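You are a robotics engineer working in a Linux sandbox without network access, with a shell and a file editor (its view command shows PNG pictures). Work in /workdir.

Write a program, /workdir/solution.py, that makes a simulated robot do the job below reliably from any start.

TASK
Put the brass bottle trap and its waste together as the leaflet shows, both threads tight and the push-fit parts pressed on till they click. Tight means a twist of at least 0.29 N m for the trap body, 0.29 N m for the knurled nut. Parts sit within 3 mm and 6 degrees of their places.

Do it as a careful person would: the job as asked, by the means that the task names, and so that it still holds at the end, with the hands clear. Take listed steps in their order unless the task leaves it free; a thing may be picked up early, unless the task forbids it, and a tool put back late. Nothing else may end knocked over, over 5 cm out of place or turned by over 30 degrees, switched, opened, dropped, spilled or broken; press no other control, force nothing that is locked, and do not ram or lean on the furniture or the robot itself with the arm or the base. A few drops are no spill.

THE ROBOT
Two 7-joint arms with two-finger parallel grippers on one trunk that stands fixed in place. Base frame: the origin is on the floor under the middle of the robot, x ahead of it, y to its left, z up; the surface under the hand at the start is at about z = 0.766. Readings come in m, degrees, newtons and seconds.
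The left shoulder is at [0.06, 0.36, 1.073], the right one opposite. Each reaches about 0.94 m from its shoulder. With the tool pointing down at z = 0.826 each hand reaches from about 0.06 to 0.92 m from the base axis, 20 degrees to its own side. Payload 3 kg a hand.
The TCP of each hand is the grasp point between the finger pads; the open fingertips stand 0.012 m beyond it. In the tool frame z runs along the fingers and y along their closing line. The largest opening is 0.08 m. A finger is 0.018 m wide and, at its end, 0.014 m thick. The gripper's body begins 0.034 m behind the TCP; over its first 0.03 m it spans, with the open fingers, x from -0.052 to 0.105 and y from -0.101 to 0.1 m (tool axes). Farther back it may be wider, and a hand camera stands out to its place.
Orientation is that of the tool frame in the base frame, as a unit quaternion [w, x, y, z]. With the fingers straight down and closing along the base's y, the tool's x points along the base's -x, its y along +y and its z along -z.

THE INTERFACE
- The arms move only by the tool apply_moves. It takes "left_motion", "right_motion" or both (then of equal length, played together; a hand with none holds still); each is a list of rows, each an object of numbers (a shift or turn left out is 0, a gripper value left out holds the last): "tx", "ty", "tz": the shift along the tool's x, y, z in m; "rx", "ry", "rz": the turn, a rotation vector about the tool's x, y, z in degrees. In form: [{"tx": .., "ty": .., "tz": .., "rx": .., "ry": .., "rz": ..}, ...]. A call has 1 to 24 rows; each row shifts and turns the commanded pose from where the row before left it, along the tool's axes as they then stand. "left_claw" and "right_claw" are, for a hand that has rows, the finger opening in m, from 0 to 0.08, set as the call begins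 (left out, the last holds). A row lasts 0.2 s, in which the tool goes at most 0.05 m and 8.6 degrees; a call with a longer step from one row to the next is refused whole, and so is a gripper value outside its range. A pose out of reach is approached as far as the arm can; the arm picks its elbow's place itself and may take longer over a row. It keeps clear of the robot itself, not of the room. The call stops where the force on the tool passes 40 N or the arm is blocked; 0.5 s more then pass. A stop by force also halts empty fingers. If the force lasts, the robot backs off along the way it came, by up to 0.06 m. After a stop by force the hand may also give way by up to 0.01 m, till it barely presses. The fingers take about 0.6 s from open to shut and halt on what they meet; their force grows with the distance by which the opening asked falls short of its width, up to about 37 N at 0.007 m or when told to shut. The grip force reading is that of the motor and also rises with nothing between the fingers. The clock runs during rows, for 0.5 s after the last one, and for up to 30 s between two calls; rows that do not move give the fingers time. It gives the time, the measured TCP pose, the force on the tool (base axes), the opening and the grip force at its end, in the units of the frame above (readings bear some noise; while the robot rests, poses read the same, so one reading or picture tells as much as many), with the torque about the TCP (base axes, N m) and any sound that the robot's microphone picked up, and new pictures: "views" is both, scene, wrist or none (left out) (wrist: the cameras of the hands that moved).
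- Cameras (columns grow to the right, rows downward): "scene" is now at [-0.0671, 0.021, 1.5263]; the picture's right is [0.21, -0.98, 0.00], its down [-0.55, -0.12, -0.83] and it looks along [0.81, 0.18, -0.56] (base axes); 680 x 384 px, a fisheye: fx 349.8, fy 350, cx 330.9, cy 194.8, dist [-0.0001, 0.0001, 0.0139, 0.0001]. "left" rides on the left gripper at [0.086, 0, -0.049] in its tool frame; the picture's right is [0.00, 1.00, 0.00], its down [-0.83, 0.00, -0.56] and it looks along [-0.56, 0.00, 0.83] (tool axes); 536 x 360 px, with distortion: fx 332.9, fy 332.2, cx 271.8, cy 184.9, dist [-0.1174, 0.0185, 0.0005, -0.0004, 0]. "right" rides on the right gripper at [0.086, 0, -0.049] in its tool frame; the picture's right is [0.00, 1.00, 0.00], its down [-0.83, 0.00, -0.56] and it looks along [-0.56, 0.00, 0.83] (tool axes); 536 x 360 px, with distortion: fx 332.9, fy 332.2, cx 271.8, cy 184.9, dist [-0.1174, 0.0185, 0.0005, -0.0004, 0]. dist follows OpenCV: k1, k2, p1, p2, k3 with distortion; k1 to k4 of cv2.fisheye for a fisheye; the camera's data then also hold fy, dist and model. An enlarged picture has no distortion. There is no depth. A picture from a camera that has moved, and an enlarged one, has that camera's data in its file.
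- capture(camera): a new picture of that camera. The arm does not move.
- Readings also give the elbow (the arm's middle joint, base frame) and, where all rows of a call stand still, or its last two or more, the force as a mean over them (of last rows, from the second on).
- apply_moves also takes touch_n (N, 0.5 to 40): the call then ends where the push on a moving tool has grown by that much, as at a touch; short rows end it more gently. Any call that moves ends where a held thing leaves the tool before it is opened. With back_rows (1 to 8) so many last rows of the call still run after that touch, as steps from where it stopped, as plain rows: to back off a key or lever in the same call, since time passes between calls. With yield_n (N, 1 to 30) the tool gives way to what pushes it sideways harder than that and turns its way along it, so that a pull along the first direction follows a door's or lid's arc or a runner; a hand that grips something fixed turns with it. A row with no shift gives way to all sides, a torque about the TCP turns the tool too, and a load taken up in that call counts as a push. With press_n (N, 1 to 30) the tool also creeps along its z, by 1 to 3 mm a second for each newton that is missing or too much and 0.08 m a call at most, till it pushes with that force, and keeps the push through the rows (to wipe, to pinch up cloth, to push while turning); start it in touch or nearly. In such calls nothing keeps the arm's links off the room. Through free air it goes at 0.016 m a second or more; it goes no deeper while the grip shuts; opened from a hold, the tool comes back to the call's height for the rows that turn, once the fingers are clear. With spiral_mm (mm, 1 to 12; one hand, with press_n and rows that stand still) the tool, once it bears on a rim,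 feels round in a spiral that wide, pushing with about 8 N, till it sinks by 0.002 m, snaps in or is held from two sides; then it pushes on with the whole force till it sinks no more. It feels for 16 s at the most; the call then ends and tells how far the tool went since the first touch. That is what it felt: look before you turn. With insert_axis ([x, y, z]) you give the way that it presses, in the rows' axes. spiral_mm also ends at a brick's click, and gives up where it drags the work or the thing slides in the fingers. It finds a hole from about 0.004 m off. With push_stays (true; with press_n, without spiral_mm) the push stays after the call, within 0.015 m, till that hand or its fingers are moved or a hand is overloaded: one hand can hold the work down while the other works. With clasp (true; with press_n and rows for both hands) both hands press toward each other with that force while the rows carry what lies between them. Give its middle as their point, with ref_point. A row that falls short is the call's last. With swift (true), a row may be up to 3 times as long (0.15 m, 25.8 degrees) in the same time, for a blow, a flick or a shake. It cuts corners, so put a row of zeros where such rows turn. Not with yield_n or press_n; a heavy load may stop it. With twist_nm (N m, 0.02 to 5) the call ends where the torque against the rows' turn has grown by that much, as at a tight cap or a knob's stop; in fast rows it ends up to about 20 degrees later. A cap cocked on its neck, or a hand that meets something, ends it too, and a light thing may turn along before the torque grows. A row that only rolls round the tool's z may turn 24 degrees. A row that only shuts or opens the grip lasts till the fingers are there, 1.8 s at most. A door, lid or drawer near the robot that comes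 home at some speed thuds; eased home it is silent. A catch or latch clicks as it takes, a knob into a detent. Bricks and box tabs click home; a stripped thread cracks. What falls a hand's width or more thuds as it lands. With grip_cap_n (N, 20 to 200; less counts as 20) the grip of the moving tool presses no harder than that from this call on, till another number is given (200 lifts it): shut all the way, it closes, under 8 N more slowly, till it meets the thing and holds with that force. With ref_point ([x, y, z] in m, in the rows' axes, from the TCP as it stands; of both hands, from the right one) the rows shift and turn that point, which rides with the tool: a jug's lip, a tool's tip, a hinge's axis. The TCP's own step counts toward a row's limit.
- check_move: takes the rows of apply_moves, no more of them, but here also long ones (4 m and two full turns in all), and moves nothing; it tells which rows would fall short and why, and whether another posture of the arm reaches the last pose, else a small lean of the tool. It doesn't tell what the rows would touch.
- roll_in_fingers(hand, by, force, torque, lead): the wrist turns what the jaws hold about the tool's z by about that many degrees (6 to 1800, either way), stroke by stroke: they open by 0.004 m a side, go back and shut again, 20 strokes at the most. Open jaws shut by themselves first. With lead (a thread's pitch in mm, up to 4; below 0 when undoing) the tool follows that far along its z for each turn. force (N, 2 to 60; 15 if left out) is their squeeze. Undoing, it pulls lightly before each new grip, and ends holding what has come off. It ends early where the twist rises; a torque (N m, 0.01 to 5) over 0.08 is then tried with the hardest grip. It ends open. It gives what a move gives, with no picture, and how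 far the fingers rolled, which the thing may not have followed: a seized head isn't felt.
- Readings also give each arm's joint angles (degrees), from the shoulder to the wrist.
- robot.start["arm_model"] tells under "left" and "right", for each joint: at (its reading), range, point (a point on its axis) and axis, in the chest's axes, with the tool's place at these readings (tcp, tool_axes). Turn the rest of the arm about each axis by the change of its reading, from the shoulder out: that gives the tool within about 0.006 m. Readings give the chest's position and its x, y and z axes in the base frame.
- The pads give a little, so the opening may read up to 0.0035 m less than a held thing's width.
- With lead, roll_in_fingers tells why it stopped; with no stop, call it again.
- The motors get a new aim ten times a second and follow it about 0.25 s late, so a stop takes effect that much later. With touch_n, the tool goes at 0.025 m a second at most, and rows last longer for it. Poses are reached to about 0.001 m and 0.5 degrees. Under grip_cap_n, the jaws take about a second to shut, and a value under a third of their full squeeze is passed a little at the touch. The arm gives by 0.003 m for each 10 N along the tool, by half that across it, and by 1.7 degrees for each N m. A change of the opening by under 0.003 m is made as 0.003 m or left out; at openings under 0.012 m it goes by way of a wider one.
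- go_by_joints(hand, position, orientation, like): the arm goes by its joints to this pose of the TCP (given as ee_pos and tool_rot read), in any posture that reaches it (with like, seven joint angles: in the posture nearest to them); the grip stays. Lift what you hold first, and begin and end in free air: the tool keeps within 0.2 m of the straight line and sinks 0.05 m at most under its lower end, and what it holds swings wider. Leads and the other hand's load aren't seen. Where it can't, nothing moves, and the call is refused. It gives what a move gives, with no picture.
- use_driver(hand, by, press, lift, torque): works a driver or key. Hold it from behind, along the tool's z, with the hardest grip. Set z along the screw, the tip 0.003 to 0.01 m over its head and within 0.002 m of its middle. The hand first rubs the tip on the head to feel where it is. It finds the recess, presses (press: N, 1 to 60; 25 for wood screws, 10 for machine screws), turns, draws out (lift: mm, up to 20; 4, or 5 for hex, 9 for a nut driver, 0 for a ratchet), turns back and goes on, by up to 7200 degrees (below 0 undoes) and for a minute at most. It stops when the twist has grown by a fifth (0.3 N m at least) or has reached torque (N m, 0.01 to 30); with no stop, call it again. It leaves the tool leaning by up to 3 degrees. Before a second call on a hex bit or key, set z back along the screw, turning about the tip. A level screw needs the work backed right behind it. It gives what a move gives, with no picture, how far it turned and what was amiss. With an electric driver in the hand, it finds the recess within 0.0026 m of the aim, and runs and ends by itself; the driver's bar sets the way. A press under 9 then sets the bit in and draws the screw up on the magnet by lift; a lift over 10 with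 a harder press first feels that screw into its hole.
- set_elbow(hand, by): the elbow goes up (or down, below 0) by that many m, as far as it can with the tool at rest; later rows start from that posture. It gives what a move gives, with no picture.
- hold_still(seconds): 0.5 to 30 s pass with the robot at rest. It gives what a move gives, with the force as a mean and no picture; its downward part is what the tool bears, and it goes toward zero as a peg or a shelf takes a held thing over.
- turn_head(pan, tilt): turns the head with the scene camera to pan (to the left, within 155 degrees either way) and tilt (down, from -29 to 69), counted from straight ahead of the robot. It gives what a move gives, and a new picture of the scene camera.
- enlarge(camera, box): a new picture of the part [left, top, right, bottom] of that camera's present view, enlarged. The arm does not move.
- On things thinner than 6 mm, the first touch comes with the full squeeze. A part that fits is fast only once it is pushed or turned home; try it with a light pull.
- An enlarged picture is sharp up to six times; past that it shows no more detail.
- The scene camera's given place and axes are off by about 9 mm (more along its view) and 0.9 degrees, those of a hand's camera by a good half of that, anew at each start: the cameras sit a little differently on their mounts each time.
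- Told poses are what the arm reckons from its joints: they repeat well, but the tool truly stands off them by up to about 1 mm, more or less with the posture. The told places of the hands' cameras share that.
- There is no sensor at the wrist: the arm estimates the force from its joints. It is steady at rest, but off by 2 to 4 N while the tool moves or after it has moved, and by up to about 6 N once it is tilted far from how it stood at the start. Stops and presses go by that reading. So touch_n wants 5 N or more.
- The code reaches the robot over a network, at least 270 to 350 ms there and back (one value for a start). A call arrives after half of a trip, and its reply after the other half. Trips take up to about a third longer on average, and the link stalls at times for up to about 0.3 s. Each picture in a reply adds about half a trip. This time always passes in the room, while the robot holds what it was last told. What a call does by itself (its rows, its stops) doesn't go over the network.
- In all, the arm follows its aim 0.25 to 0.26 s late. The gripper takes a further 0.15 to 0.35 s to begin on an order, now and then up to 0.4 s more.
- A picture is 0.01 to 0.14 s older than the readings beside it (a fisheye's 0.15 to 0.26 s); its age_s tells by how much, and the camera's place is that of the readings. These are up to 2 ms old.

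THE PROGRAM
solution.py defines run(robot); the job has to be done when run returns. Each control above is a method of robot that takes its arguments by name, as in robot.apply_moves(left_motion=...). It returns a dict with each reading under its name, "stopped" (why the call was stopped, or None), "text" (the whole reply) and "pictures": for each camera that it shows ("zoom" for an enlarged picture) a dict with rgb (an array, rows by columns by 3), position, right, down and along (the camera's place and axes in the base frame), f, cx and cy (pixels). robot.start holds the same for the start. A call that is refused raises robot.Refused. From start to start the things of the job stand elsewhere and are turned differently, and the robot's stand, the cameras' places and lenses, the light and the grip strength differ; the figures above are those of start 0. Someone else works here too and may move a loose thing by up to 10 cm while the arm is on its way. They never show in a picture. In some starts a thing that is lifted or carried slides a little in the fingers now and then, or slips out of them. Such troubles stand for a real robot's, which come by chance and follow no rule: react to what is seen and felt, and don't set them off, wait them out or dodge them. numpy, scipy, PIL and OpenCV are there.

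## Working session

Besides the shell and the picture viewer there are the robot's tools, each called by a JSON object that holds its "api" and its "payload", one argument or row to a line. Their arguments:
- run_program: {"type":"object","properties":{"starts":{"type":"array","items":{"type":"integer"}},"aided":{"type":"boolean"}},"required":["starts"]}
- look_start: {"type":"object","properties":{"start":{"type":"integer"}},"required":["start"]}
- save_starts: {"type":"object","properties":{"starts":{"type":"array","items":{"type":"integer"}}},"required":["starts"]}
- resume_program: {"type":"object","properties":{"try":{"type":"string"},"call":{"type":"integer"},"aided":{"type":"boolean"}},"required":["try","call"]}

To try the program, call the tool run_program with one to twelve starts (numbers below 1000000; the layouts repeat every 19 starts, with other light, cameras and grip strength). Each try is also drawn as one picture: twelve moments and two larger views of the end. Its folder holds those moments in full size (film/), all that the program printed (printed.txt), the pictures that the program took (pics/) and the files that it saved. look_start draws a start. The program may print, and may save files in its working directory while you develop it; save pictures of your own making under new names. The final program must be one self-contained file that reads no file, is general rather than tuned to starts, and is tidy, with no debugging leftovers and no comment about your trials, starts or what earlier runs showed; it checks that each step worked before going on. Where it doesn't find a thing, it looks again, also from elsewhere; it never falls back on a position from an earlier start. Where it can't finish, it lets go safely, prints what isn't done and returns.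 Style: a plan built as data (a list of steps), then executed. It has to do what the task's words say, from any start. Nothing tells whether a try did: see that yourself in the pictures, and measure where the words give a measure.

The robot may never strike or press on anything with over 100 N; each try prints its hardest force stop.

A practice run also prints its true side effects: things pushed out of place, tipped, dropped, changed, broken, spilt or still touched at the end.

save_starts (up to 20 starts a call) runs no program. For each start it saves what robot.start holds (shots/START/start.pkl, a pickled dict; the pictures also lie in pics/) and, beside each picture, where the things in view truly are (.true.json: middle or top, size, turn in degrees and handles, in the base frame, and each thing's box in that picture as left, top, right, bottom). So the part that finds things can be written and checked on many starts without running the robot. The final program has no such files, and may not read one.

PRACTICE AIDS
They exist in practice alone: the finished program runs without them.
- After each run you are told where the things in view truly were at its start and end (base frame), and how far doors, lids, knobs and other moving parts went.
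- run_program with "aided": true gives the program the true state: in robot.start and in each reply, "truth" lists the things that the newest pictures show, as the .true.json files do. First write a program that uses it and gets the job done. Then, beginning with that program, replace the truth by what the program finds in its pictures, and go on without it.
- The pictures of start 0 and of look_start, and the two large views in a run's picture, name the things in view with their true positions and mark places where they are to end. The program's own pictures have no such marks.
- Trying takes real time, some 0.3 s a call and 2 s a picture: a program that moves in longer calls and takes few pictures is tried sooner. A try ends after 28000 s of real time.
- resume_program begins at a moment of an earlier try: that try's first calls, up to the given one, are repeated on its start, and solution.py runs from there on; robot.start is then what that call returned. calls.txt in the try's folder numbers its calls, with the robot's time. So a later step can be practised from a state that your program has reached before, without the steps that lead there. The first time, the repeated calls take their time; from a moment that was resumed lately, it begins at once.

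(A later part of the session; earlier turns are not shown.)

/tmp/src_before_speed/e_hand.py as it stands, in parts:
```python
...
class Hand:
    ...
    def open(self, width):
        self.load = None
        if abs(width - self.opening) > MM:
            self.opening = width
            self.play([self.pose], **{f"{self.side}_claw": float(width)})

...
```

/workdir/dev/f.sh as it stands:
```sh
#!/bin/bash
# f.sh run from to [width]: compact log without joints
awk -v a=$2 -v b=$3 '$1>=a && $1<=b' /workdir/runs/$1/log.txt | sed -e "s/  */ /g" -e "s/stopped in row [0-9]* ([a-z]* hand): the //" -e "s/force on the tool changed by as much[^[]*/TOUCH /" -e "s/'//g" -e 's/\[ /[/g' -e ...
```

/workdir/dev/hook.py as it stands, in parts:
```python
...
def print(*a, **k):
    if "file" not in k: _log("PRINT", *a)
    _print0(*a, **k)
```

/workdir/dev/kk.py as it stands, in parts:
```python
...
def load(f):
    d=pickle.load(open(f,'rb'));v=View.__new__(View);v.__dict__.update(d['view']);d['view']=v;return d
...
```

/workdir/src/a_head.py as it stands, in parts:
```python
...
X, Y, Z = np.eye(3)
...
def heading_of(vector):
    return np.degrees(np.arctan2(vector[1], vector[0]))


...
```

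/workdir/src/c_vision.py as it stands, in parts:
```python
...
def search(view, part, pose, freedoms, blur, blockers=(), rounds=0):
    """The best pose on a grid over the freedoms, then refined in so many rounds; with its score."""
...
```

{"api": "run_program", "payload": {
  "starts": [0,1,2,3,9,12],
  "aided": true
}}

```text
start 0: the program ran to its end; ended at 8 s after 4 calls; force stops 0; side effects: none; picture: runs/021_start0/film.png
truly, at the start (base frame, m): black seal middle [0.528, 0.26, 0.785], turned -90.0 degrees; inlet tube middle [0.758, 0.235, 0.83], turned -90.0 degrees; blue washer middle [0.605, 0.27, 0.786], turned -90.0 degrees; white seal middle [0.533, -0.09, 0.786], turned -90.0 degrees; hair catcher middle [0.618, 0.01, 0.793], turned -90.0 degrees; trap body middle [0.683, 0.274, 0.808], turned -90.0 degrees; knurled nut middle [0.62, -0.065, 0.784], turned -90.0 degrees; waste body middle [0.533, 0.0, 0.8], turned -90.0 degrees; waste flange middle [0.533, -0.18, 0.784], turned -90.0 degrees; waste dome middle [0.62, -0.155, 0.783], turned -90.0 degrees; bottle trap leaflet middle [0.735, -0.035, 0.923], turned -90.0 degrees; lid middle [0.6, 0.46, 0.814], turned -90.0 degrees; wad of toilet paper middle [0.53, 0.388, 0.783], turned 8.0 degrees; wad of toilet paper middle [0.624, 0.378, 0.785], turned 121.0 degrees; bottle trap board middle [0.638, 0.045, 0.779], turned -90.0 degrees; face cream jar middle [0.6, 0.46, 0.791], turned -90.0 degrees
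truly, at the end (base frame, m): black seal middle [0.528, 0.26, 0.785], turned -90.0 degrees; inlet tube middle [0.758, 0.235, 0.83], turned -90.0 degrees; blue washer middle [0.605, 0.27, 0.786], turned -90.0 degrees; white seal middle [0.533, -0.09, 0.786], turned -90.0 degrees; hair catcher middle [0.618, 0.01, 0.793], turned -90.0 degrees; trap body middle [0.683, 0.274, 0.808], turned -90.0 degrees; knurled nut middle [0.62, -0.065, 0.784], turned -90.0 degrees; waste body middle [0.533, 0.0, 0.8], turned -90.0 degrees; waste flange middle [0.533, -0.18, 0.784], turned -90.0 degrees; waste dome middle [0.62, -0.155, 0.783], turned -90.0 degrees; wad of toilet paper middle [0.53, 0.388, 0.783], turned 8.0 degrees; toothbrush middle [0.52, 0.53, 0.774], turned 92.0 degrees; lid middle [0.6, 0.46, 0.814], turned -90.0 degrees; face cream jar middle [0.6, 0.46, 0.791], turned -90.0 degrees; wad of toilet paper middle [0.624, 0.378, 0.785], turned 121.0 degrees; nail brush middle [0.62, 0.61, 0.783], turned -100.0 degrees
Trying to measure the bottle's place: there is no clear way
Trying to measure the bottle's place: there is no clear way
Trying to measure the bottle's place: there is no clear way
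Trying to measure the bottle's place: there is no clear way
Trying to measure the bottle's place: there is no clear way
Not done: measure the bottle's place; find the parts; put the black seal on the bottle; put the trap body on the bottle; screw the trap body tight; put the inlet tube on the trap body; put the blue washer on the inlet tube; put the knurled nut on the inlet tube; screw the knurled nut tight; put the waste body on the inlet tube till it clicks; put the white seal on the waste body; put the flange on the waste body till it clicks; put the hair catcher on the flange; put the dome on the hair catcher till it clicks

start 1: the program ran to its end; ended at 7 s after 4 calls; force stops 0; side effects: none; picture: runs/021_start1/film.png
truly, at the start (base frame, m): black seal middle [0.528, 0.21, 0.785], turned -90.0 degrees; inlet tube middle [0.758, 0.185, 0.83], turned -90.0 degrees; blue washer middle [0.605, 0.22, 0.786], turned -90.0 degrees; white seal middle [0.533, -0.14, 0.786], turned -90.0 degrees; hair catcher middle [0.432, 0.1, 0.777], turned 178.0 degrees; trap body middle [0.683, 0.224, 0.808], turned -90.0 degrees; knurled nut middle [0.62, -0.115, 0.784], turned -90.0 degrees; waste body middle [0.533, -0.05, 0.8], turned -90.0 degrees; waste flange middle [0.533, -0.23, 0.784], turned -90.0 degrees; waste dome middle [0.62, -0.205, 0.783], turned -90.0 degrees; wad of toilet paper middle [0.53, 0.338, 0.783], turned 8.0 degrees; wad of toilet paper middle [0.624, 0.328, 0.785], turned 121.0 degrees; lid middle [0.6, 0.41, 0.814], turned -90.0 degrees; trap bottle middle [0.583, 0.075, 0.816], turned -90.0 degrees; face cream jar middle [0.6, 0.41, 0.791], turned -90.0 degrees; bottle trap leaflet middle [0.735, -0.085,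 0.923], turned -90.0 degrees
truly, at the end (base frame, m): black seal middle [0.528, 0.21, 0.785], turned -90.0 degrees; inlet tube middle [0.758, 0.185, 0.83], turned -90.0 degrees; blue washer middle [0.605, 0.22, 0.786], turned -90.0 degrees; white seal middle [0.533, -0.14, 0.786], turned -90.0 degrees; hair catcher middle [0.432, 0.1, 0.777], turned 178.0 degrees; trap body middle [0.683, 0.224, 0.808], turned -90.0 degrees; knurled nut middle [0.62, -0.115, 0.784], turned -90.0 degrees; waste body middle [0.533, -0.05, 0.8], turned -90.0 degrees; waste flange middle [0.533, -0.23, 0.784], turned -90.0 degrees; waste dome middle [0.62, -0.205, 0.783], turned -90.0 degrees; toothbrush middle [0.52, 0.48, 0.774], turned 92.0 degrees; wad of toilet paper middle [0.53, 0.338, 0.783], turned 8.0 degrees; lid middle [0.6, 0.41, 0.814], turned -90.0 degrees; face cream jar middle [0.6, 0.41, 0.791], turned -90.0 degrees; wad of toilet paper middle [0.624, 0.328, 0.785], turned 121.0 degrees; nail brush middle [0.62, 0.56, 0.783], turned -100.0 degrees
Trying to measure the bottle's place: there is no clear way
Trying to measure the bottle's place: there is no clear way
Trying to measure the bottle's place: there is no clear way
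Trying to measure the bottle's place: there is no clear way
Trying to measure the bottle's place: there is no clear way
Not done: measure the bottle's place; find the parts; put the black seal on the bottle; put the trap body on the bottle; screw the trap body tight; put the inlet tube on the trap body; put the blue washer on the inlet tube; put the knurled nut on the inlet tube; screw the knurled nut tight; put the waste body on the inlet tube till it clicks; put the white seal on the waste body; put the flange on the waste body till it clicks; put the hair catcher on the flange; put the dome on the hair catcher till it clicks

start 2: the program ran to its end; ended at 1097 s after 448 calls; force stops 0; side effects: none; picture: runs/021_start2/film.png
truly, at the start (base frame, m): black seal middle [0.528, 0.26, 0.785], turned -90.0 degrees; inlet tube middle [0.428, 0.088, 0.782], turned -89.0 degrees; blue washer middle [0.605, 0.27, 0.786], turned -90.0 degrees; white seal middle [0.533, -0.09, 0.786], turned -90.0 degrees; hair catcher middle [0.618, 0.01, 0.793], turned -90.0 degrees; trap body middle [0.683, 0.274, 0.808], turned -90.0 degrees; knurled nut middle [0.62, -0.065, 0.784], turned -90.0 degrees; waste body middle [0.533, 0.0, 0.8], turned -90.0 degrees; waste flange middle [0.533, -0.18, 0.784], turned -90.0 degrees; waste dome middle [0.62, -0.155, 0.783], turned -90.0 degrees; trap bottle middle [0.583, 0.125, 0.816], turned -90.0 degrees; wad of toilet paper middle [0.53, 0.388, 0.783], turned 8.0 degrees; bottle trap leaflet middle [0.735, -0.035, 0.923], turned -90.0 degrees; wad of toilet paper middle [0.624, 0.378, 0.785], turned 121.0 degrees; lid middle [0.6, 0.46, 0.814], turned -90.0 degrees; bottle trap board middle [0.638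, 0.045, 0.779], turned -90.0 degrees
truly, at the end (base frame, m): black seal middle [0.584, 0.126, 0.843], turned -101.0 degrees; inlet tube middle [0.584, 0.126, 0.923], turned -85.0 degrees; blue washer middle [0.584, 0.126, 0.915], turned 166.0 degrees; white seal middle [0.584, 0.126, 1.009], turned -138.0 degrees; hair catcher middle [0.583, 0.125, 1.018], turned 0.0 degrees; trap body middle [0.583, 0.11, 0.879], turned -92.0 degrees; knurled nut middle [0.584, 0.126, 0.912], turned -53.0 degrees; waste body middle [0.584, 0.126, 0.987], turned -116.0 degrees; waste flange middle [0.584, 0.126, 1.009], turned -70.0 degrees; waste dome middle [0.583, 0.125, 1.035], turned -40.0 degrees; wad of toilet paper middle [0.53, 0.388, 0.783], turned 8.0 degrees; toothbrush middle [0.52, 0.53, 0.774], turned 92.0 degrees; lid middle [0.6, 0.46, 0.814], turned -90.0 degrees; face cream jar middle [0.6, 0.46, 0.791], turned -90.0 degrees; wad of toilet paper middle [0.624, 0.378, 0.785], turned 121.0 degrees
truly, parts that move: top centre drawer slides from 0 (shut) to 420 (open) mm: 0 at the start, 0 to 0 on the way, 0 at the end
Trying to put the waste body on the inlet tube till it clicks: it slipped out of the fingers
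Trying to put the white seal on the waste body: it slipped out of the fingers
solution.py:305: RuntimeWarning: Mean of empty slice.
  return (mask[pixels[..., 1], pixels[..., 0]] * self.shows(points)).mean(axis=-1)
  ret = ret.dtype.type(ret / rcount)
Trying to put the white seal on the waste body: it slipped out of the fingers
The trap is put together.

start 3: the program ran to its end; ended at 831 s after 346 calls; force stops 0; side effects: none; picture: runs/021_start3/film.png
truly, at the start (base frame, m): black seal middle [0.528, 0.11, 0.785], turned -90.0 degrees; inlet tube middle [0.758, 0.085, 0.83], turned -90.0 degrees; blue washer middle [0.605, 0.12, 0.786], turned -90.0 degrees; white seal middle [0.533, -0.24, 0.786], turned -90.0 degrees; hair catcher middle [0.618, -0.14, 0.793], turned -90.0 degrees; trap body middle [0.683, 0.124, 0.808], turned -90.0 degrees; knurled nut middle [0.62, -0.215, 0.784], turned -90.0 degrees; waste body middle [0.533, -0.15, 0.8], turned -90.0 degrees; waste flange middle [0.533, -0.33, 0.784], turned -90.0 degrees; waste dome middle [0.62, -0.305, 0.783], turned -90.0 degrees; wad of toilet paper middle [0.624, 0.228, 0.785], turned 121.0 degrees; lid middle [0.6, 0.31, 0.814], turned -90.0 degrees; wad of toilet paper middle [0.53, 0.238, 0.783], turned 8.0 degrees; face cream jar middle [0.6, 0.31, 0.791], turned -90.0 degrees; bottle trap leaflet middle [0.735, -0.185, 0.923], turned -90.0 degrees; measuring jug middle [0.855, 0.195, 0.838], turned -94.0 degrees
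truly, at the end (base frame, m): black seal middle [0.583, -0.025, 0.843], turned -110.0 degrees; inlet tube middle [0.583, -0.025, 0.923], turned -70.0 degrees; blue washer middle [0.583, -0.025, 0.915], turned 159.0 degrees; white seal middle [0.583, -0.025, 1.009], turned -79.0 degrees; hair catcher middle [0.582, -0.025, 1.018], turned -11.0 degrees; trap body middle [0.582, -0.041, 0.879], turned -90.0 degrees; knurled nut middle [0.582, -0.025, 0.912], turned -57.0 degrees; waste body middle [0.583, -0.025, 0.987], turned -90.0 degrees; waste flange middle [0.583, -0.025, 1.009], turned -61.0 degrees; waste dome middle [0.582, -0.025, 1.035], turned -50.0 degrees; toothbrush middle [0.52, 0.38, 0.774], turned 92.0 degrees; sponge middle [0.54, 0.58, 0.782]; lid middle [0.6, 0.31, 0.814], turned -90.0 degrees; wad of toilet paper middle [0.53, 0.238, 0.783], turned 8.0 degrees; nail brush middle [0.62, 0.46, 0.783], turned -100.0 degrees; face cream jar middle [0.6, 0.31, 0.791], turned -90.0 degrees
The trap is put together.

start 9: the program ran to its end; ended at 870 s after 364 calls; force stops 0; side effects: none; picture: runs/021_start9/film.png
truly, at the start (base frame, m): black seal middle [0.628, 0.21, 0.785], turned -90.0 degrees; inlet tube middle [0.858, 0.185, 0.83], turned -90.0 degrees; blue washer middle [0.705, 0.22, 0.786], turned -90.0 degrees; white seal middle [0.633, -0.14, 0.786], turned -90.0 degrees; hair catcher middle [0.718, -0.04, 0.793], turned -90.0 degrees; trap body middle [0.783, 0.224, 0.808], turned -90.0 degrees; knurled nut middle [0.72, -0.115, 0.784], turned -90.0 degrees; waste body middle [0.633, -0.05, 0.8], turned -90.0 degrees; waste flange middle [0.633, -0.23, 0.784], turned -90.0 degrees; waste dome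 middle [0.72, -0.205, 0.783], turned -90.0 degrees; wad of toilet paper middle [0.63, 0.338, 0.783], turned 8.0 degrees; lid middle [0.7, 0.41, 0.814], turned -90.0 degrees; wad of toilet paper middle [0.724, 0.328, 0.785], turned 121.0 degrees; face cream jar middle [0.7, 0.41, 0.791], turned -90.0 degrees; toothbrush middle [0.62, 0.48, 0.774], turned 92.0 degrees; bottle trap leaflet middle [0.835, -0.085, 0.923], turned -90.0 degrees
truly, at the end (base frame, m): black seal middle [0.683, 0.075, 0.843], turned -113.0 degrees; inlet tube middle [0.683, 0.075, 0.923], turned -66.0 degrees; blue washer middle [0.684, 0.075, 0.915], turned 163.0 degrees; white seal middle [0.683, 0.075, 1.009], turned -170.0 degrees; hair catcher middle [0.683, 0.075, 1.018], turned -9.0 degrees; trap body middle [0.682, 0.059, 0.879], turned -94.0 degrees; knurled nut middle [0.683, 0.075, 0.912], turned -67.0 degrees; waste body middle [0.683, 0.075, 0.987], turned -101.0 degrees; waste flange middle [0.683, 0.075, 1.009], turned -70.0 degrees; waste dome middle [0.683, 0.075, 1.035], turned -60.0 degrees; toothbrush middle [0.62, 0.48, 0.774], turned 92.0 degrees; wad of toilet paper middle [0.63, 0.338, 0.783], turned 8.0 degrees
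The trap is put together.

start 12: the program ran to its end; ended at 985 s after 397 calls; force stops 0; side effects: none; picture: runs/021_start12/film.png
truly, at the start (base frame, m): black seal middle [0.628, 0.26, 0.785], turned -90.0 degrees; inlet tube middle [0.858, 0.235, 0.83], turned -90.0 degrees; blue washer middle [0.705, 0.27, 0.786], turned -90.0 degrees; white seal middle [0.633, -0.09, 0.786], turned -90.0 degrees; hair catcher middle [0.718, 0.01, 0.793], turned -90.0 degrees; trap body middle [0.783, 0.274, 0.808], turned -90.0 degrees; knurled nut middle [0.72, -0.065, 0.784], turned -90.0 degrees; waste body middle [0.633, 0.0, 0.8], turned -90.0 degrees; waste flange middle [0.633, -0.18, 0.784], turned -90.0 degrees; waste dome middle [0.72, -0.155, 0.783], turned -90.0 degrees; wad of toilet paper middle [0.63, 0.388, 0.783], turned 8.0 degrees; bottle trap leaflet middle [0.835, -0.035, 0.923], turned -90.0 degrees; trap bottle middle [0.683, 0.125, 0.816], turned -90.0 degrees; lid middle [0.7, 0.46, 0.814], turned -90.0 degrees; wad of toilet paper middle [0.724, 0.378, 0.785], turned 121.0 degrees; bottle trap board middle [0.738, 0.045, 0.779], turned -90.0 degrees
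truly, at the end (base frame, m): black seal middle [0.686, 0.124, 0.843], turned -113.0 degrees; inlet tube middle [0.685, 0.124, 0.923], turned -64.0 degrees; blue washer middle [0.686, 0.124, 0.915], turned 168.0 degrees; white seal middle [0.686, 0.125, 1.009], turned -93.0 degrees; hair catcher middle [0.685, 0.124, 1.018], turned -78.0 degrees; trap body middle [0.685, 0.108, 0.879], turned -91.0 degrees; knurled nut middle [0.685, 0.124, 0.912], turned -60.0 degrees; waste body middle [0.685, 0.124, 0.987], turned -102.0 degrees; waste flange middle [0.685, 0.124, 1.009], turned -13.0 degrees; waste dome middle [0.685, 0.124, 1.035], turned -57.0 degrees; wad of toilet paper middle [0.63, 0.388, 0.783], turned 8.0 degrees; toothbrush middle [0.62, 0.53, 0.774], turned 92.0 degrees
Trying to put the flange on the waste body till it clicks: it slipped out of the fingers
The trap is put together.
```

```bash
cd /workdir; cat runs/021_start0/log.txt | cut -c1-200 | head -12; cat > dev/t_first.py <<'EOF'
from t_gap import *
for run in sys.argv[1:]:
    st=pickle.load(open(f'/workdir/runs/{run}/step01.pkl','rb'));print(run,st['state']['kit'][:3,3]*1e3,heading_of(st['state']['kit'][:3,0]))
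EOF
cd dev; python3 t_first.py 021_start{0,1,2,3,9,12} 018_start{0,1}
```

```text
   0     0 ===== 0 find the bottle cpu 2 real 0
   1     2     apply l 7  [ 329.3  429.7 1079.5] y-0.0 l0.3 F [1.7, -0.4, -0.2] M [0.01, 0.15, 0.02] w80.1 q [ -6 -53  -8 161  -6  72  -9]  
   2     5     apply r 12  [ 330.2 -430.  1079.1] y0.0 l0.3 F [0.8, 1.1, -0.2] M [-0.11, -0.02, -0.13] w80.1 q [ -2 -53 -11 161  -9  72  -6]  
   4     7 ===== 1 measure the bottle's place cpu 10 real 33
   4     7 PRINT Trying to measure the bottle's place: there is no clear way
   4     7 PRINT Trying to measure the bottle's place: there is no clear way
   4     7 PRINT Trying to measure the bottle's place: there is no clear way
   4     7 PRINT Trying to measure the bottle's place: there is no clear way
   4     7 PRINT Trying to measure the bottle's place: there is no clear way
   4     7 ===== 15 take the hands clear cpu 13 real 36
   4     7 PRINT Not done: measure the bottle's place; find the parts; put the black seal on the bottle; put the trap body on the bottle; screw the trap body tight; put the inlet tube on the trap body
   4     7 END cpu 13 real 36
021_start0 [583.05 138.84 765.2 ] -1.6534691843157603
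021_start1 [602.68  80.56 765.2 ] -21.09123789314833
021_start2 [602.53 126.83 765.2 ] 1.7005279490037852
021_start3 [584.28 -26.63 765.2 ] -0.027833933693642617
021_start9 [657.65  62.07 765.2 ] 2.4093912846228136
021_start12 [696.13 108.92 765.2 ] 0.7910297785340957
018_start0 [583.58 138.9  765.2 ] 2.36386281906043
018_start1 [603.23  80.67 765.2 ] -2.2938518177635956
```

View /workdir/runs/021_start3/film.png

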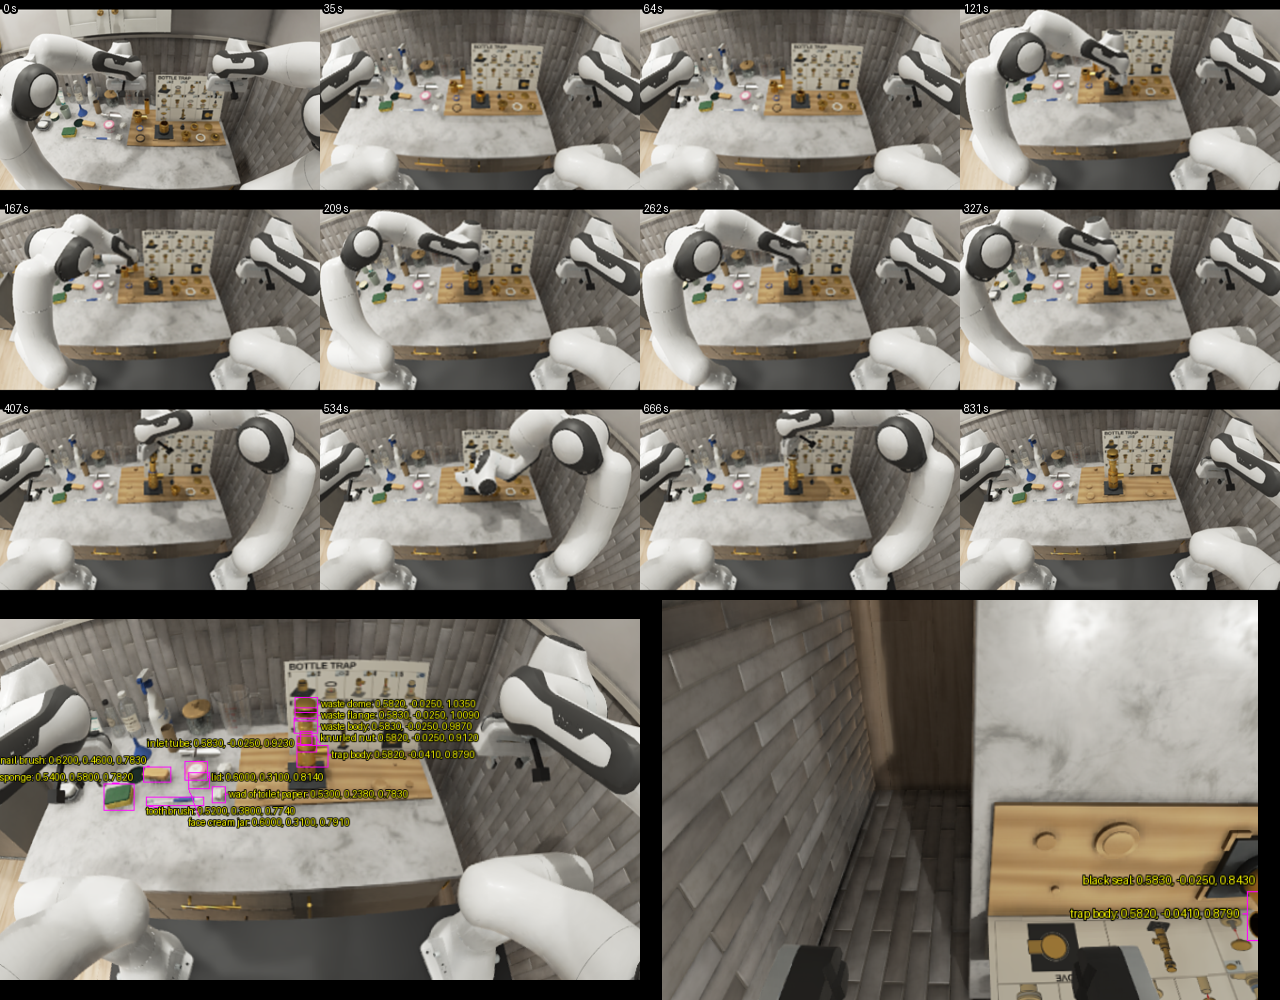

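```bash
cd /workdir; cat > dev/sm.sh <<'EOF'
#!/bin/bash
# sm.sh RUN [from to] : one-line summary of events per step
awk -v a=${2:-0} -v b=${3:-9999} '$1>=a && $1<=b' /workdir/runs/$1/log.txt | python3 -c "
import sys,re
for l in sys.stdin:
    n=l.split()[0] if l.strip() else ''
    if '=====' in l: m=re.search(r'(\d+) ===== (\d+) (.*) cpu (\d+)',l);print('\n[%s t%s c%s] %s:'%(n,m[1],m[4],' '.join(m[3].split()[2:4])),end=' ')
    elif 'EXAMINE' in l: s=re.findall(r' (\d\.\d\d)',l.split('mid')[0].split('None')[0]);print('E'+max(s,default='')[1:]+('!None' if 'None' in l else ''),end=' ')
    elif 'LINEUP' in l: m=re.search(r'change \[([^\]]*)\].*\] \[([^\]]*)\] mid',l);d=max(abs(float(x)) for x in m[1].split());r=max(abs(float(x)) for x in m[2].split());s=re.findall(r' (\d\.\d\d)',l.split('in-hand')[0]);print('LU%s(%.1f,%.0fd)'%(max(s)[1:],d,r),end=' ')
    elif 'LOCATE' in l: m=re.search(r' (-?\d\.\d\d) kit.*moved \[([^\]]*)\]',l);print('L%s(%.1f)'%(m[1][1:],max(abs(float(x)) for x in m[2].split())),end=' ')
    elif 'INSPECT' in l: m=re.search(r'lean ([\d.]+).*height ([\d.]+)',l);s=re.findall(r' (\d\.\d\d)',l.split('mid')[0].split('None')[0]);print('I%s'%max(s,default='')[1:]+('(l%s,h%s)'%(m[1],m[2]) if m else '!None'),end=' ')
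    elif 'TWIST' in l: m=re.search(r'TWIST (\S+) turned (\d+)',l);print('T%s@%s'%(m[1],m[2]),end=' ')
    elif 'PRESSED' in l: print('PRESS',l.split()[-1],end=' ')
    elif 'PRINT' in l: print('<<%s %s>>'%(n,l.split('PRINT')[1].strip().split(': ')[-1][:70]),end=' ')
    elif 'REFUSED' in l: print('<<%s %s>>'%(n,l.split('REFUSED')[1][:90].strip()),end=' ')
    elif 'SURVEY' in l and 'None' in l: print('nosurvey:'+l.split('SURVEY')[1].split('None')[0].strip(),end=' ')
    elif 'Error' in l: print(l.strip(),end=' ')
    elif 'END' in l: print(l.strip())
    if re.search(r'^ *\d+ +\d+ +(apply|go_by)',l):
        if 'spiral' in l: print('SPIRAL',end=' ')
        for h in re.findall(r'heard: ([^\x27]*)',l): print('('+h+')',end=' ')
        if 'leant' in l or 'blocked' in l: print('!!%s CONTACT'%n,end=' ')
"
EOF
chmod +x dev/sm.sh; for s in 2 3 9 12; do echo "=== $s"; dev/sm.sh 021_start$s; done
```

```text
=== 2

[0 t0 c2] bottle: 
[4 t6 c8] bottle's place: 
[26 t63 c19] parts: 
[32 t68 c92] black seal: E.77 E.73 L.59(0.5) LU.69(1.4,1d) L.58(0.1) I.67(l0.0,h67.1) 
[50 t131 c99] trap body: E.63 E.60 E.66 L.57(0.8) LU.62(0.6,1d) L.57(0.2) I.64(l0.0,h74.9) 
[70 t179 c120] trap body: L.60(0.5) T0.46@1085 T0.28@1089 T0.21@1095 T0.47@1102 L.56(0.5) I.66(l0.0,h69.6) 
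[116 t281 c127] inlet tube: E.83 E.84 L.00(0.0) LU.75(0.9,2d) L.61(1.5) I.74(l0.0,h86.1) 
[138 t341 c142] blue washer: E.80 E.75 L.65(0.7) LU.66(1.5,1d) L.55(0.8) I.72(l12.9,h197.0) L.48(1.0) PRESS True L.68(0.8) I.75!None L.61(0.9) I.74(l0.0,h140.0) 
[171 t440 c177] knurled nut: E.67 E.70 L.70(0.9) LU.64(0.5,1d) L.59(0.5) I.67(l0.0,h133.6) 
[190 t487 c192] knurled nut: L.63(0.7) T0.32@1085 T0.41@1090 T0.65@1094 L.60(0.2) I.72(l0.0,h127.8) 
[269 t666 c206] waste body: E.61 E.56 <<280 it slipped out of the fingers>> L.43(1.9) I.19!None L.28(0.0) I.19!None E.66 E.61 L.65(2.5) LU.62(1.4,1d) (snap) L.55(0.4) I.56(l0.0,h185.4) 
[312 t781 c249] white seal: E.83 E.79 <<324 it slipped out of the fingers>> L.52(0.4) I.72!None L.49(0.7) I.68!None E.82 E.83 E.72 (thud) <<350 it slipped out of the fingers>> L.50(0.2) I.52!None L.51(0.5) I.63!None E.81 E.76 L.57(0.1) LU.51(1.6,4d) L.62(0.6) I.74(l0.0,h231.2) 
[381 t936 c297] flange on: E.65 E.67 L.61(0.6) LU.59(0.3,2d) L.55(1.1) I.70(l0.0,h225.8) L.54(0.7) (snap) PRESS True L.57(0.7) I.70(l0.0,h225.4) 
[409 t1004 c318] hair catcher: E.64 E.62 L.59(1.0) LU.67(0.3,1d) L.62(0.4) I.63(l0.0,h223.8) 
[428 t1048 c331] dome on: E.73 E.67 L.60(0.8) LU.49(0.4,1d) (snap) L.58(0.9) I.66(l0.0,h250.8) 
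[447 t1091 c341] hands clear: <<448 The trap is put together.>> 448  1097 END cpu 342 real 2476
=== 3

[0 t0 c1] bottle: 
[4 t6 c8] bottle's place: 
[26 t60 c19] parts: 
[32 t66 c87] black seal: E.74 E.71 L.59(0.1) LU.68(2.3,1d) L.58(0.4) I.65(l0.0,h68.0) 
[50 t126 c94] trap body: E.66 E.62 E.66 E.65 L.62(0.6) LU.64(1.1,1d) L.59(0.7) I.62(l0.0,h76.7) 
[74 t189 c126] trap body: L.60(0.7) T0.24@1085 T0.45@1091 T0.83@1096 L.60(0.6) I.64(l0.0,h70.8) 
[117 t284 c133] inlet tube: E.77 E.72 L.65(0.8) LU.67(1.9,2d) L.62(0.1) I.69(l0.0,h89.5) 
[137 t329 c144] blue washer: E.81 E.76 L.67(0.9) LU.64(2.1,1d) L.67(0.4) I.76(l0.0,h140.4) 
[156 t372 c158] knurled nut: E.70 E.70 L.70(0.7) LU.64(0.3,1d) L.61(0.2) I.68(l0.0,h133.5) 
[175 t417 c172] knurled nut: L.62(1.8) T0.34@1085 T0.43@1090 L.61(1.3) I.76(l0.0,h126.4) 
[239 t583 c183] waste body: E.64 E.56 L.66(2.5) LU.64(0.7,0d) (snap) L.57(0.1) I.59(l0.0,h186.3) 
[260 t633 c196] white seal: E.85 E.79 L.57(1.0) LU.65(0.4,1d) L.61(0.5) I.65(l0.0,h231.1) 
[279 t672 c207] flange on: E.68 E.70 L.60(0.6) LU.61(0.7,1d) L.56(1.6) I.72(l0.0,h227.6) L.56(1.4) (snap) PRESS True L.62(0.7) I.72(l0.0,h225.9) 
[307 t738 c225] hair catcher: E.65 E.61 L.60(0.6) LU.65(0.8,2d) L.63(0.3) I.60(l0.0,h224.8) 
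[325 t779 c238] dome on: E.74 E.67 L.58(0.4) LU.47(0.6,0d) (snap) L.57(0.8) I.64(l0.0,h251.8) 
[345 t826 c250] hands clear: <<346 The trap is put together.>> 346   831 END cpu 250 real 1964
=== 9

[0 t0 c1] bottle: 
[4 t7 c11] bottle's place: 
[26 t67 c21] parts: 
[32 t72 c97] black seal: E.76 E.75 L.63(0.2) LU.73(2.8,2d) L.63(0.2) I.71(l0.0,h67.8) 
[50 t134 c104] trap body: E.64 E.62 L.63(0.2) LU.60(1.2,1d) L.57(0.2) I.58(l0.0,h74.3) 
[67 t173 c119] trap body: L.60(0.2) T0.38@1085 T0.40@1089 L.57(0.2) I.63(l0.0,h68.8) 
[105 t265 c126] inlet tube: E.81 E.77 E.78 L.65(1.9) LU.72(1.9,1d) L.63(0.4) I.77(l0.0,h90.2) 
[127 t318 c144] blue washer: E.78 E.77 L.67(1.8) LU.65(1.7,2d) L.66(0.3) I.77(l0.0,h139.9) 
[146 t362 c157] knurled nut: E.69 E.73 L.69(2.5) LU.66(0.0,1d) L.62(0.4) I.65(l0.0,h134.5) 
[165 t406 c171] knurled nut: L.62(0.5) T0.12@1085 T0.03@1094 T0.75@1104 T0.63@1109 L.57(0.9) I.67(l0.0,h126.0) 
[250 t607 c189] waste body: E.62 E.62 L.63(0.4) LU.62(0.7,1d) L.55(0.6) I.57(l0.0,h187.1) L.54(0.5) (snap) PRESS True L.55(0.2) I.63(l0.0,h187.6) 
[279 t676 c210] white seal: E.85 E.81 L.58(0.8) LU.56(0.8,2d) L.61(0.1) I.72(l0.0,h231.5) 
[298 t715 c220] flange on: E.72 E.69 L.62(0.2) LU.66(0.2,1d) L.57(1.0) I.67(l0.0,h226.8) L.58(0.4) (snap) PRESS True L.59(0.3) I.66(l0.0,h225.9) 
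[325 t776 c236] hair catcher: E.64 E.60 L.63(0.8) LU.64(0.6,2d) L.64(0.4) I.67(l0.0,h224.7) 
[343 t818 c250] dome on: E.73 E.69 L.65(0.7) LU.49(0.6,1d) (snap) L.62(0.7) I.67(l0.0,h251.8) 
[363 t864 c261] hands clear: <<364 The trap is put together.>> 364   870 END cpu 261 real 2044
=== 12

[0 t0 c1] bottle: 
[4 t6 c9] bottle's place: 
[26 t66 c20] parts: 
[32 t71 c97] black seal: E.78 E.77 L.59(0.4) LU.71(2.9,2d) L.62(0.4) I.71(l19.4,h73.7) L.60(0.3) PRESS False L.59(0.4) I.72(l15.6,h74.4) L.61(0.7) PRESS True L.62(0.3) I.73(l0.0,h67.7) 
[66 t170 c113] trap body: E.59 E.59 E.59 L.60(0.7) LU.61(0.6,1d) L.56(0.0) I.63(l0.0,h75.6) 
[86 t216 c131] trap body: L.58(1.4) T0.11@1085 T0.52@1094 T0.55@1098 L.56(1.1) I.61(l0.0,h68.0) 
[128 t310 c138] inlet tube: E.74 E.74 L.60(1.3) LU.73(1.2,0d) L.56(0.2) I.76(l0.0,h89.4) 
[148 t356 c149] blue washer: E.81 E.79 L.66(1.3) LU.65(2.0,1d) L.65(0.7) I.76(l0.0,h139.4) 
[167 t400 c164] knurled nut: E.70 E.72 L.68(1.1) LU.68(0.6,1d) L.62(0.3) I.69(l0.0,h134.6) 
[186 t447 c178] knurled nut: L.60(2.0) T0.51@1085 T0.45@1089 L.61(1.2) I.69(l0.0,h127.1) 
[260 t626 c199] waste body: E.63 E.60 L.64(1.4) LU.61(0.8,1d) L.54(0.6) I.57(l0.0,h186.5) L.53(2.9) (snap) PRESS True L.56(2.0) I.60(l0.0,h183.1) 
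[290 t710 c228] white seal: E.83 E.78 L.53(0.7) LU.57(3.5,1d) L.58(0.5) I.71(l0.0,h231.9) 
[308 t747 c239] flange on: E.62 E.64 <<317 it slipped out of the fingers>> L.49(1.3) I.64!None L.50(2.0) I.58!None E.65 E.62 L.59(1.1) LU.62(1.2,1d) L.52(1.4) I.65(l0.0,h224.4) L.54(0.8) (snap) PRESS True L.57(0.3) I.73(l0.0,h223.5) 
[356 t863 c278] hair catcher: E.69 E.69 L.69(0.7) LU.60(2.2,1d) L.71(0.3) I.75(l0.0,h223.9) 
[374 t911 c299] dome on: E.75 E.65 L.60(2.6) LU.51(2.5,1d) SPIRAL (snap) L.56(0.3) I.65(l0.0,h251.4) 
[396 t978 c316] hands clear: <<397 The trap is put together.>> 397   985 END cpu 316 real 2308
```

```bash
cd /workdir; cat > dev/t_tw.py <<'EOF'
import re,sys,numpy as np
for run in sys.argv[1:]:
    L=open(f'/workdir/runs/{run}/log.txt').read()
    for a,b in(('===== 5 ','===== 6 '),('===== 9 ','===== 10 ')):
        if a not in L: continue
        ls=L[L.index(a):L.index(b) if b in L else None].split('\n');out=[]
        M=lambda l:float(re.search(r'M \[[^,]*,[^,]*, ([^\]]*)\]',l)[1]);Y=lambda l:float(re.search(r' y(-?[\d.]+)',l)[1])
        for i,l in enumerate(ls):
            if 'grip_cap' in l and i+4<len(ls) and 'claw' in ls[i+2]:
                t='TWIST' in ls[i+4]
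                out.append(('*%.2f(%.1f|%s)'%(M(ls[i+1])-M(ls[i+2]),(Y(ls[i+1])-Y(ls[i+2])+180)%360-180,re.search(r'yaw (\S+)',ls[i+4])[1] if 'yaw' in ls[i+4] else '')) if t else '%.2f'%(M(ls[i+1])-M(ls[i+2])))
        print(run,a[6:],' '.join(out))
EOF
python3 dev/t_tw.py 021_start{2,3,9,12}; dev/f.sh 021_start2 274 282 220; dev/f.sh 021_start2 318 325 220;  dev/f.sh 021_start2 344 351 220; dev/f.sh 021_start12 312 318 220
```

```text
021_start2 5  0.02 -0.05 0.05 0.06 0.01 -0.05 *0.46(0.8|-88.0) *0.29(0.6|-88.0) *0.20(0.3|-88.0) *0.48(0.7|-88.0)
021_start2 9  0.00 -0.09 -0.05 0.04 -0.02 0.00 -0.01 0.06 -0.15 -0.06 -0.07 -0.03 0.00 -0.07 *0.31(0.7|-44.0) *0.41(0.7|-49.0) *0.65(1.2|-53.0)
021_start3 5  0.04 -0.03 -0.02 -0.03 -0.04 0.02 *0.23(0.7|-86.0) *0.45(1.1|-87.0) *0.83(1.0|-90.0)
021_start3 9  0.16 0.11 0.02 0.07 0.09 0.18 -0.03 -0.08 0.02 0.04 0.11 *0.36(0.1|-54.0) *0.43(0.6|-57.0)
021_start9 5  -0.02 -0.04 0.08 0.03 -0.02 -0.02 *0.39(0.9|-89.0) *0.42(0.9|-89.0)
021_start9 9  0.14 0.12 -0.05 0.08 0.11 0.05 -0.01 -0.03 -0.04 0.02 0.05 0.02 0.03 -0.04 *0.14(0.7|-51.0) *0.05(0.7|-58.0) *0.72(1.2|-65.0) *0.62(0.2|-67.0)
021_start12 5  0.02 0.01 0.05 0.04 0.08 0.05 *0.11(0.0|-84.0) *0.52(1.1|-90.0) *0.54(1.1|-90.0)
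021_start12 9  0.05 0.12 0.01 0.11 0.00 -0.01 0.02 0.04 0.08 0.01 0.30 0.13 0.00 0.02 *0.51(0.6|-57.0) *0.48(0.1|-60.0)
274 682 EXAMINE waste body 0.61 0.61 mid [533.36 0.12 799. ] lean 0.0 head 0.0 foot 774.0 TRUE [0.533 0.0 0.8] yaw -90.0 tilt 0 z [0.775 0.825]
275 685 r 2 [529.4 -7.5 848.8] y60.0 l15.0 F [0.2 -0.6 2.4] w71.3  
276 685 EXAMINE waste body 0.55 0.55 0.54 0.56 mid [533.02 -1.01 799. ] lean 0.0 head 0.0 foot 774.0 TRUE [0.533 0.0 0.8] yaw -90.0 tilt 0 z [0.775 0.825]
277 689 r 1 [528.7 -8.2 848.7] y59.9 l15.0 F [0.5 -0.3 2.0] w71.3  
278 691 r 9 {touch_n: 7} [533.3 -0.3 815.8] y60.0 l15.1 F [0.2 -0.6 2.3] w71.3  
279 693 r 1 {cap: 200 _claw: 0.0} [533. -1. 816.] y60.0 l15.1 F [0.5 -0.9 2.1] w57.4  
280 695 r 3 [532.8 -1. 846.2] y60.0 l15.1 F [0.7 -0.6 1.0] w47.5  held thing left the tool; the comma 
280 695 PRINT Trying to put the waste body on the inlet tube till it clicks: it slipped out of the fingers
281 697 r 1 {_claw: 0.0575} [532.9 -0.9 846.4] y60.0 l15.1 F [0.8 -0.6 1.1] w57.9  
282 700 r 3 {touch_n: 12} [526.1 -12.2 894.8] y60.0 l15.1 F [0.5 -1.0 1.1] w57.9  
318 794 EXAMINE white seal 0.73 0.79 mid [533.42 -90.09 785. ] lean 0.0 head 0.0 foot 782.0 TRUE [0.533 -0.09 0.786] yaw -90.0 tilt 0 z [0.783 0.789]
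319 797 r 1 [552.9 -103.1 822.5] y55.0 l0.1 F [-0.9 -0.3 2.1] w22.7  
320 799 r 8 {touch_n: 7} [553.1 -103.5 798.3] y55.0 l0.1 F [0.5 0.1 2.3] w22.7  force on the tool changed by as muc 
321 801 r 2 {touch_n: 7} [553. -103.8 798.3] y55.0 l0.1 F [0.6 0.0 2.4] w22.7  force on the tool changed by as muc 
322 802 r 1 {cap: 20 _claw: 0.0} [553. -103.7 798.3] y55.0 l0.1 F [0.3 0.1 2.2] w9.2  
323 804 r 3 [552.7 -103.7 828.2] y55.0 l0.1 F [-0.9 -0.4 1.4] w9.0  
324 807 r 5 [551.8 -104. 969.4] y55.2 l0.2 F [-0.4 -0.1 1.2] w0.0  held thing left the tool; the comma 
324 807 line_up TROUBLE it slipped out of the fingers
324 807 PRINT Trying to put the white seal on the waste body: it slipped out of the fingers
325 809 r 1 {_claw: 0.01} [551.9 -103.9 969.5] y55.2 l0.2 F [-0.4 0.0 1.0] w9.9  
344 856 r 1 [557.3 -72.6 824.2] y-174.6 l16.0 F [1.2 -1.0 3.1] w23.1  
345 859 r 8 {touch_n: 7} [551.5 -71.1 800.2] y-174.7 l16.1 F [1.5 -2.2 3.4] w23.1  force on the tool changed by as muc 
346 860 r 2 {touch_n: 7} [551.5 -71.2 800.2] y-174.7 l16.0 F [1.7 -3.0 4.1] w23.1  force on the tool changed by as muc 
347 862 r 1 {cap: 20 _claw: 0.0} [551.4 -71.2 800.1] y-174.7 l16.1 F [1.7 -2.9 3.4] w9.0  
348 863 r 3 [552.3 -71.2 830.2] y-174.7 l16.0 F [1.4 -0.7 1.2] w9.0  
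349 867 r 5 [552. -71.5 1029.8] y-174.7 l15.8 F [1.4 -0.3 2.3] w9.0  
350 868 go_by r 0 [553.4 -69. 1030.6] y-176.8 l15.5 F [0.7 -0.2 1.3] w0.0  stopped (right hand): the held thing left the tool; the commanded pose [heard: thud stopped (right hand): the held thing left the tool; the comma
350 868 line_up TROUBLE it slipped out of the fingers
350 868 PRINT Trying to put the white seal on the waste body: it slipped out of the fingers
351 870 r 1 {_claw: 0.01} [553.1 -69.1 1030.6] y-176.8 l15.5 F [0.6 -0.5 1.5] w9.9  
312 760 l 2 [636.4 -181. 819.2] y-30.2 l0.0 F [-1.0 -0.7 1.1] w71.7  
313 760 EXAMINE flange 0.62 0.64 mid [636.24 -180.06 784. ] lean 0.0 head 0.0 foot 775.0 TRUE [0.634 -0.18 0.784] yaw -90.0 tilt 0 z [0.775 0.793]
314 762 l 1 [635.9 -179.9 819. ] y-30.2 l0.0 F [-0.3 -0.7 -0.4] w71.7  
315 764 l 7 {touch_n: 7} [636. -179.7 792.9] y-30.2 l0.0 F [0.3 -0.2 1.1] w71.7  
316 766 l 1 {cap: 200 _claw: 0.0} [636.4 -179.8 793. ] y-30.2 l0.1 F [0.7 -0.1 2.1] w57.0  
317 768 l 3 [636.4 -180.2 823. ] y-30.2 l0.0 F [0.9 -1.5 -2.1] w47.4  held thing left the tool; the comman 
317 768 PRINT Trying to put the flange on the waste body till it clicks: it slipped out of the fingers
318 769 l 1 {_claw: 0.0574} [636.5 -180.3 823. ] y-30.2 l0.0 F [1.0 -1.6 -2.1] w57.3  
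```

```bash
cd /workdir; dev/f.sh 021_start2 147 171 210; dev/f.sh 021_start12 42 66 200 | grep -v "^[0-9]* [0-9]* l [0-9]* \[" 
```

```text
147 373 l 1 {cap: 200 _claw: 0.0} [606.2 270.7 795.1] y55.2 l0.1 F [0.1 -1.8 0.9] w38.7  
148 374 l 3 [606. 270.9 825.3] y55.2 l0.1 F [-1.2 -0.6 -3.3] w38.7  
149 377 l 5 [606.3 270.6 1024.3] y55.2 l0.1 F [-1.2 1.6 -3.3] w38.7  
150 380 go_by l 0 [584.3 123.8 1024.8] y-44.9 l0.3 F [1.7 -1.2 -0.5] w38.7  
151 380 LOCATE inlet tube 0.65 kit [585.16 124.57 774. ] moved [0.71 0.04] fine [-0.06 -0.03] TRUE [0.584 0.125 0.923] yaw -81.0 tilt 0 z [0.868 0.978]
151 380 LINEUP blue washer 0.66 0.57 0.66 in-hand change [-0.63 1.48 -0. ] foot [-0.56 1.45 0. ] [-0.49 -1.11 0. ] mid [583.64 125.25 1015.5 ] lean 1.1 head -99.9 foot 1012.0 TRUE [0.584 0.125 1.016] yaw 169.0 
152 383 l 3 [585.9 122.7 993. ] y-45.3 l1.3 F [0.8 -0.2 -0.3] w38.7  
153 386 l 22 {touch_n: 8} [585.7 123.5 985.2] y-45.3 l1.3 F [-0.4 -0.2 0.8] w38.5  TOUCH 
154 388 l 18 {touch_n: 8} [585.7 123.3 983.6] y-45.3 l1.3 F [-0.4 0.0 -0.7] w38.5  TOUCH 
155 389 l 17 {touch_n: 8} [586.1 123.2 983.5] y-45.3 l1.3 F [-0.3 0.1 -0.5] w38.5  TOUCH 
156 390 l 1 {_claw: 0.0484} [586.1 123.1 983.5] y-45.3 l1.1 F [-0.3 0.2 -0.6] w48.6  
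157 392 l 4 [587.2 122.7 1043.2] y-45.2 l1.1 F [0.0 -0.5 -1.9] w48.6  
158 392 LOCATE inlet tube 0.55 kit [585.35 125.36 774. ] moved [0.19 0.8 ] fine [-0.24 0.24] TRUE [0.583 0.126 0.923] yaw -82.0 tilt 0 z [0.868 0.978]
158 392 INSPECT blue washer 0.56 0.71 0.71 0.72 mid [584.43 125.87 974.42] lean 12.9 head -101.0 foot 971.0 height 197.0 TRUE [0.584 0.125 0.975] yaw 168.0 tilt 13 z [0.965 0.984]
159 402 go_by l 0 [549.5 104.6 1020.5] y-150.0 l61.8 F [-1.2 0.6 -2.2] w48.6  
160 404 l 1 {_claw: 0.0334} [549.5 104.5 1020.5] y-150.0 l61.8 F [-1.3 0.4 -2.2] w33.7  
161 404 LOCATE inlet tube 0.48 kit [584.36 125.99 774. ] moved [-0.99 0.62] fine [0.71 0.37] TRUE [0.583 0.126 0.923] yaw -82.0 tilt 0 z [0.868 0.978]
162 406 l 2 [579.3 123.1 1001.6] y-150.1 l61.9 F [-2.8 -1.4 -1.8] w33.7  
163 412 l 24 {touch_n: 12} [578.7 122.6 978.3] y-150.1 l61.9 F [-0.1 -0.6 0.2] w33.7  
164 418 l 24 {touch_n: 12} [579.2 122.9 954.3] y-150.1 l61.9 F [-0.6 -1.6 -1.4] w33.7  
165 423 l 24 {touch_n: 12} [579.1 122.9 931.8] y-150.1 l62.1 F [-0.9 -0.2 1.8] w33.7  
166 426 l 12 {touch_n: 12} [579.9 122.1 931.7] y-150.0 l62.5 F [-1.2 -0.9 0.1] w33.7  TOUCH 
167 427 l 4 [578.4 122.5 1000.7] y-150.0 l62.0 F [1.5 -1.4 -3.5] w33.7  
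168 428 l 2 [533. 96.1 1028.7] y-149.9 l62.0 F [0.9 -1.4 -2.4] w33.7  
168 428 PRESSED blue washer True
169 428 LOCATE inlet tube 0.68 kit [583.6 125.52 774. ] moved [-0.76 -0.46] fine [0.37 0. ] TRUE [0.583 0.125 0.923] yaw -82.0 tilt 0 z [0.868 0.978]
169 428 INSPECT blue washer 0.75 0.70 0.64 0.75 None TRUE [0.584 0.125 0.915] yaw 170.0 tilt 0 z [0.912 0.919]
170 440 go_by l 0 [583.6 125. 1057. ] y50.1 l0.3 F [0.8 -0.4 -2.1] w33.7  
171 440 LOCATE inlet tube 0.61 kit [584.52 126.31 774. ] moved [0.92 0.79] fine [-0.04 -0.15] TRUE [0.583 0.125 0.923] yaw -82.0 tilt 0 z [0.868 0.978]
171 440 INSPECT blue washer 0.74 0.73 0.72 0.73 mid [584.05 125.56 917.54] lean 0.0 head -101.0 foot 914.0 height 140.0 TRUE [0.584 0.125 0.915] yaw 170.0 tilt 0 z [0.912 0.919]
171 440 ===== 8 put the knurled nut on the inlet tube cpu 177 real 992
44 124 go_by l 0 [666.2 109.2 908.3] y-50.1 l0.1 F [0.1 1.7 0.6] w4.8  
45 124 LOCATE bottle 0.59 kit [684.24 124.87 775. ] moved [-0.37 -0.2 ] fine [0.11 -0.03] TRUE [0.683 0.125 0.816] yaw -90.0 tilt 0 z [0.775 0.858]
45 124 LINEUP black seal 0.71 0.60 0.70 in-hand change [2.94 -0.02 0.84] foot [3. 0.04 0.85] [1.59 -1.34 -0.02] mid [687.25 124.35 896.09] lean 2.2 head -20.1 foot 893.6 TRUE [0.685 0.124 0.897] yaw -
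47 129 l 8 {touch_n: 6} [663.9 110.1 870.7] y-49.9 l1.8 F [4.7 1.0 4.6] w4.8  
48 131 l 1 {_claw: 0.0139} [663.6 109.4 870.8] y-50.1 l2.1 F [1.6 -0.4 6.5] w13.8  
50 132 LOCATE bottle 0.62 kit [684.55 124.51 775. ] moved [0.31 -0.36] fine [0.09 -0.12] TRUE [0.683 0.125 0.816] yaw -90.0 tilt 0 z [0.775 0.858]
50 132 INSPECT black seal 0.57 0.71 0.70 0.70 mid [684.83 124.48 851.09] lean 19.4 head -19.6 foot 848.7 height 73.7 TRUE [0.683 0.125 0.852] yaw -113.0 tilt 17 z [0.839 0.865]
51 138 go_by l 0 [684.3 124.8 919.8] y-89.8 l0.1 F [-0.1 -0.4 1.1] w13.8  
52 139 l 1 {_claw: 0.0454} [684.1 124.5 920.1] y-89.8 l0.1 F [0.4 -0.2 0.6] w45.8  
53 139 LOCATE bottle 0.60 kit [684.41 124.85 775. ] moved [-0.14 0.33] fine [-0.02 -0.01] TRUE [0.683 0.125 0.816] yaw -90.0 tilt 0 z [0.775 0.858]
55 147 l 24 {touch_n: 12} [685.4 124.8 870. ] y-89.8 l0.1 F [1.9 0.4 2.5] w46.4  force on the tool changed by as muc 
57 149 PRESSED black seal False
58 149 LOCATE bottle 0.59 kit [684.3 124.4 775. ] moved [-0.1 -0.44] fine [0. -0.13] TRUE [0.683 0.125 0.816] yaw -90.0 tilt 0 z [0.775 0.858]
58 149 INSPECT black seal 0.59 0.71 0.71 0.72 mid [683.95 123.05 851.82] lean 15.6 head -19.9 foot 849.4 height 74.4 TRUE [0.682 0.125 0.853] yaw -111.0 tilt 19 z [0.838 0.868]
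59 157 go_by l 0 [684.3 124.5 918.9] y20.3 l0.3 F [-0.3 0.3 0.7] w45.8  
60 157 LOCATE bottle 0.61 kit [684.64 125.07 775. ] moved [0.33 0.67] fine [-0.02 -0.49] TRUE [0.683 0.125 0.816] yaw -90.0 tilt 0 z [0.775 0.858]
62 165 l 24 {touch_n: 12} [684.3 125.3 858.5] y20.3 l0.1 F [-0.7 2.2 8.2] w46.1  
63 168 l 11 {touch_n: 12} [684.3 125.4 858.5] y20.1 l0.2 F [2.2 1.8 3.2] w45.8  TOUCH 
65 170 PRESSED black seal True
66 170 LOCATE bottle 0.62 kit [684.87 124.78 775. ] moved [0.23 -0.29] fine [0.15 -0.07] TRUE [0.683 0.125 0.816] yaw -90.0 tilt 0 z [0.775 0.858]
66 170 INSPECT black seal 0.71 0.73 0.57 0.72 mid [685.46 124.91 845.22] lean 0.0 head -19.9 foot 842.7 height 67.7 TRUE [0.684 0.125 0.843] yaw -113.0 tilt 0 z [0.841 0.846]
66 170 ===== 4 put the trap body on the bottle cpu 113 real 453
```

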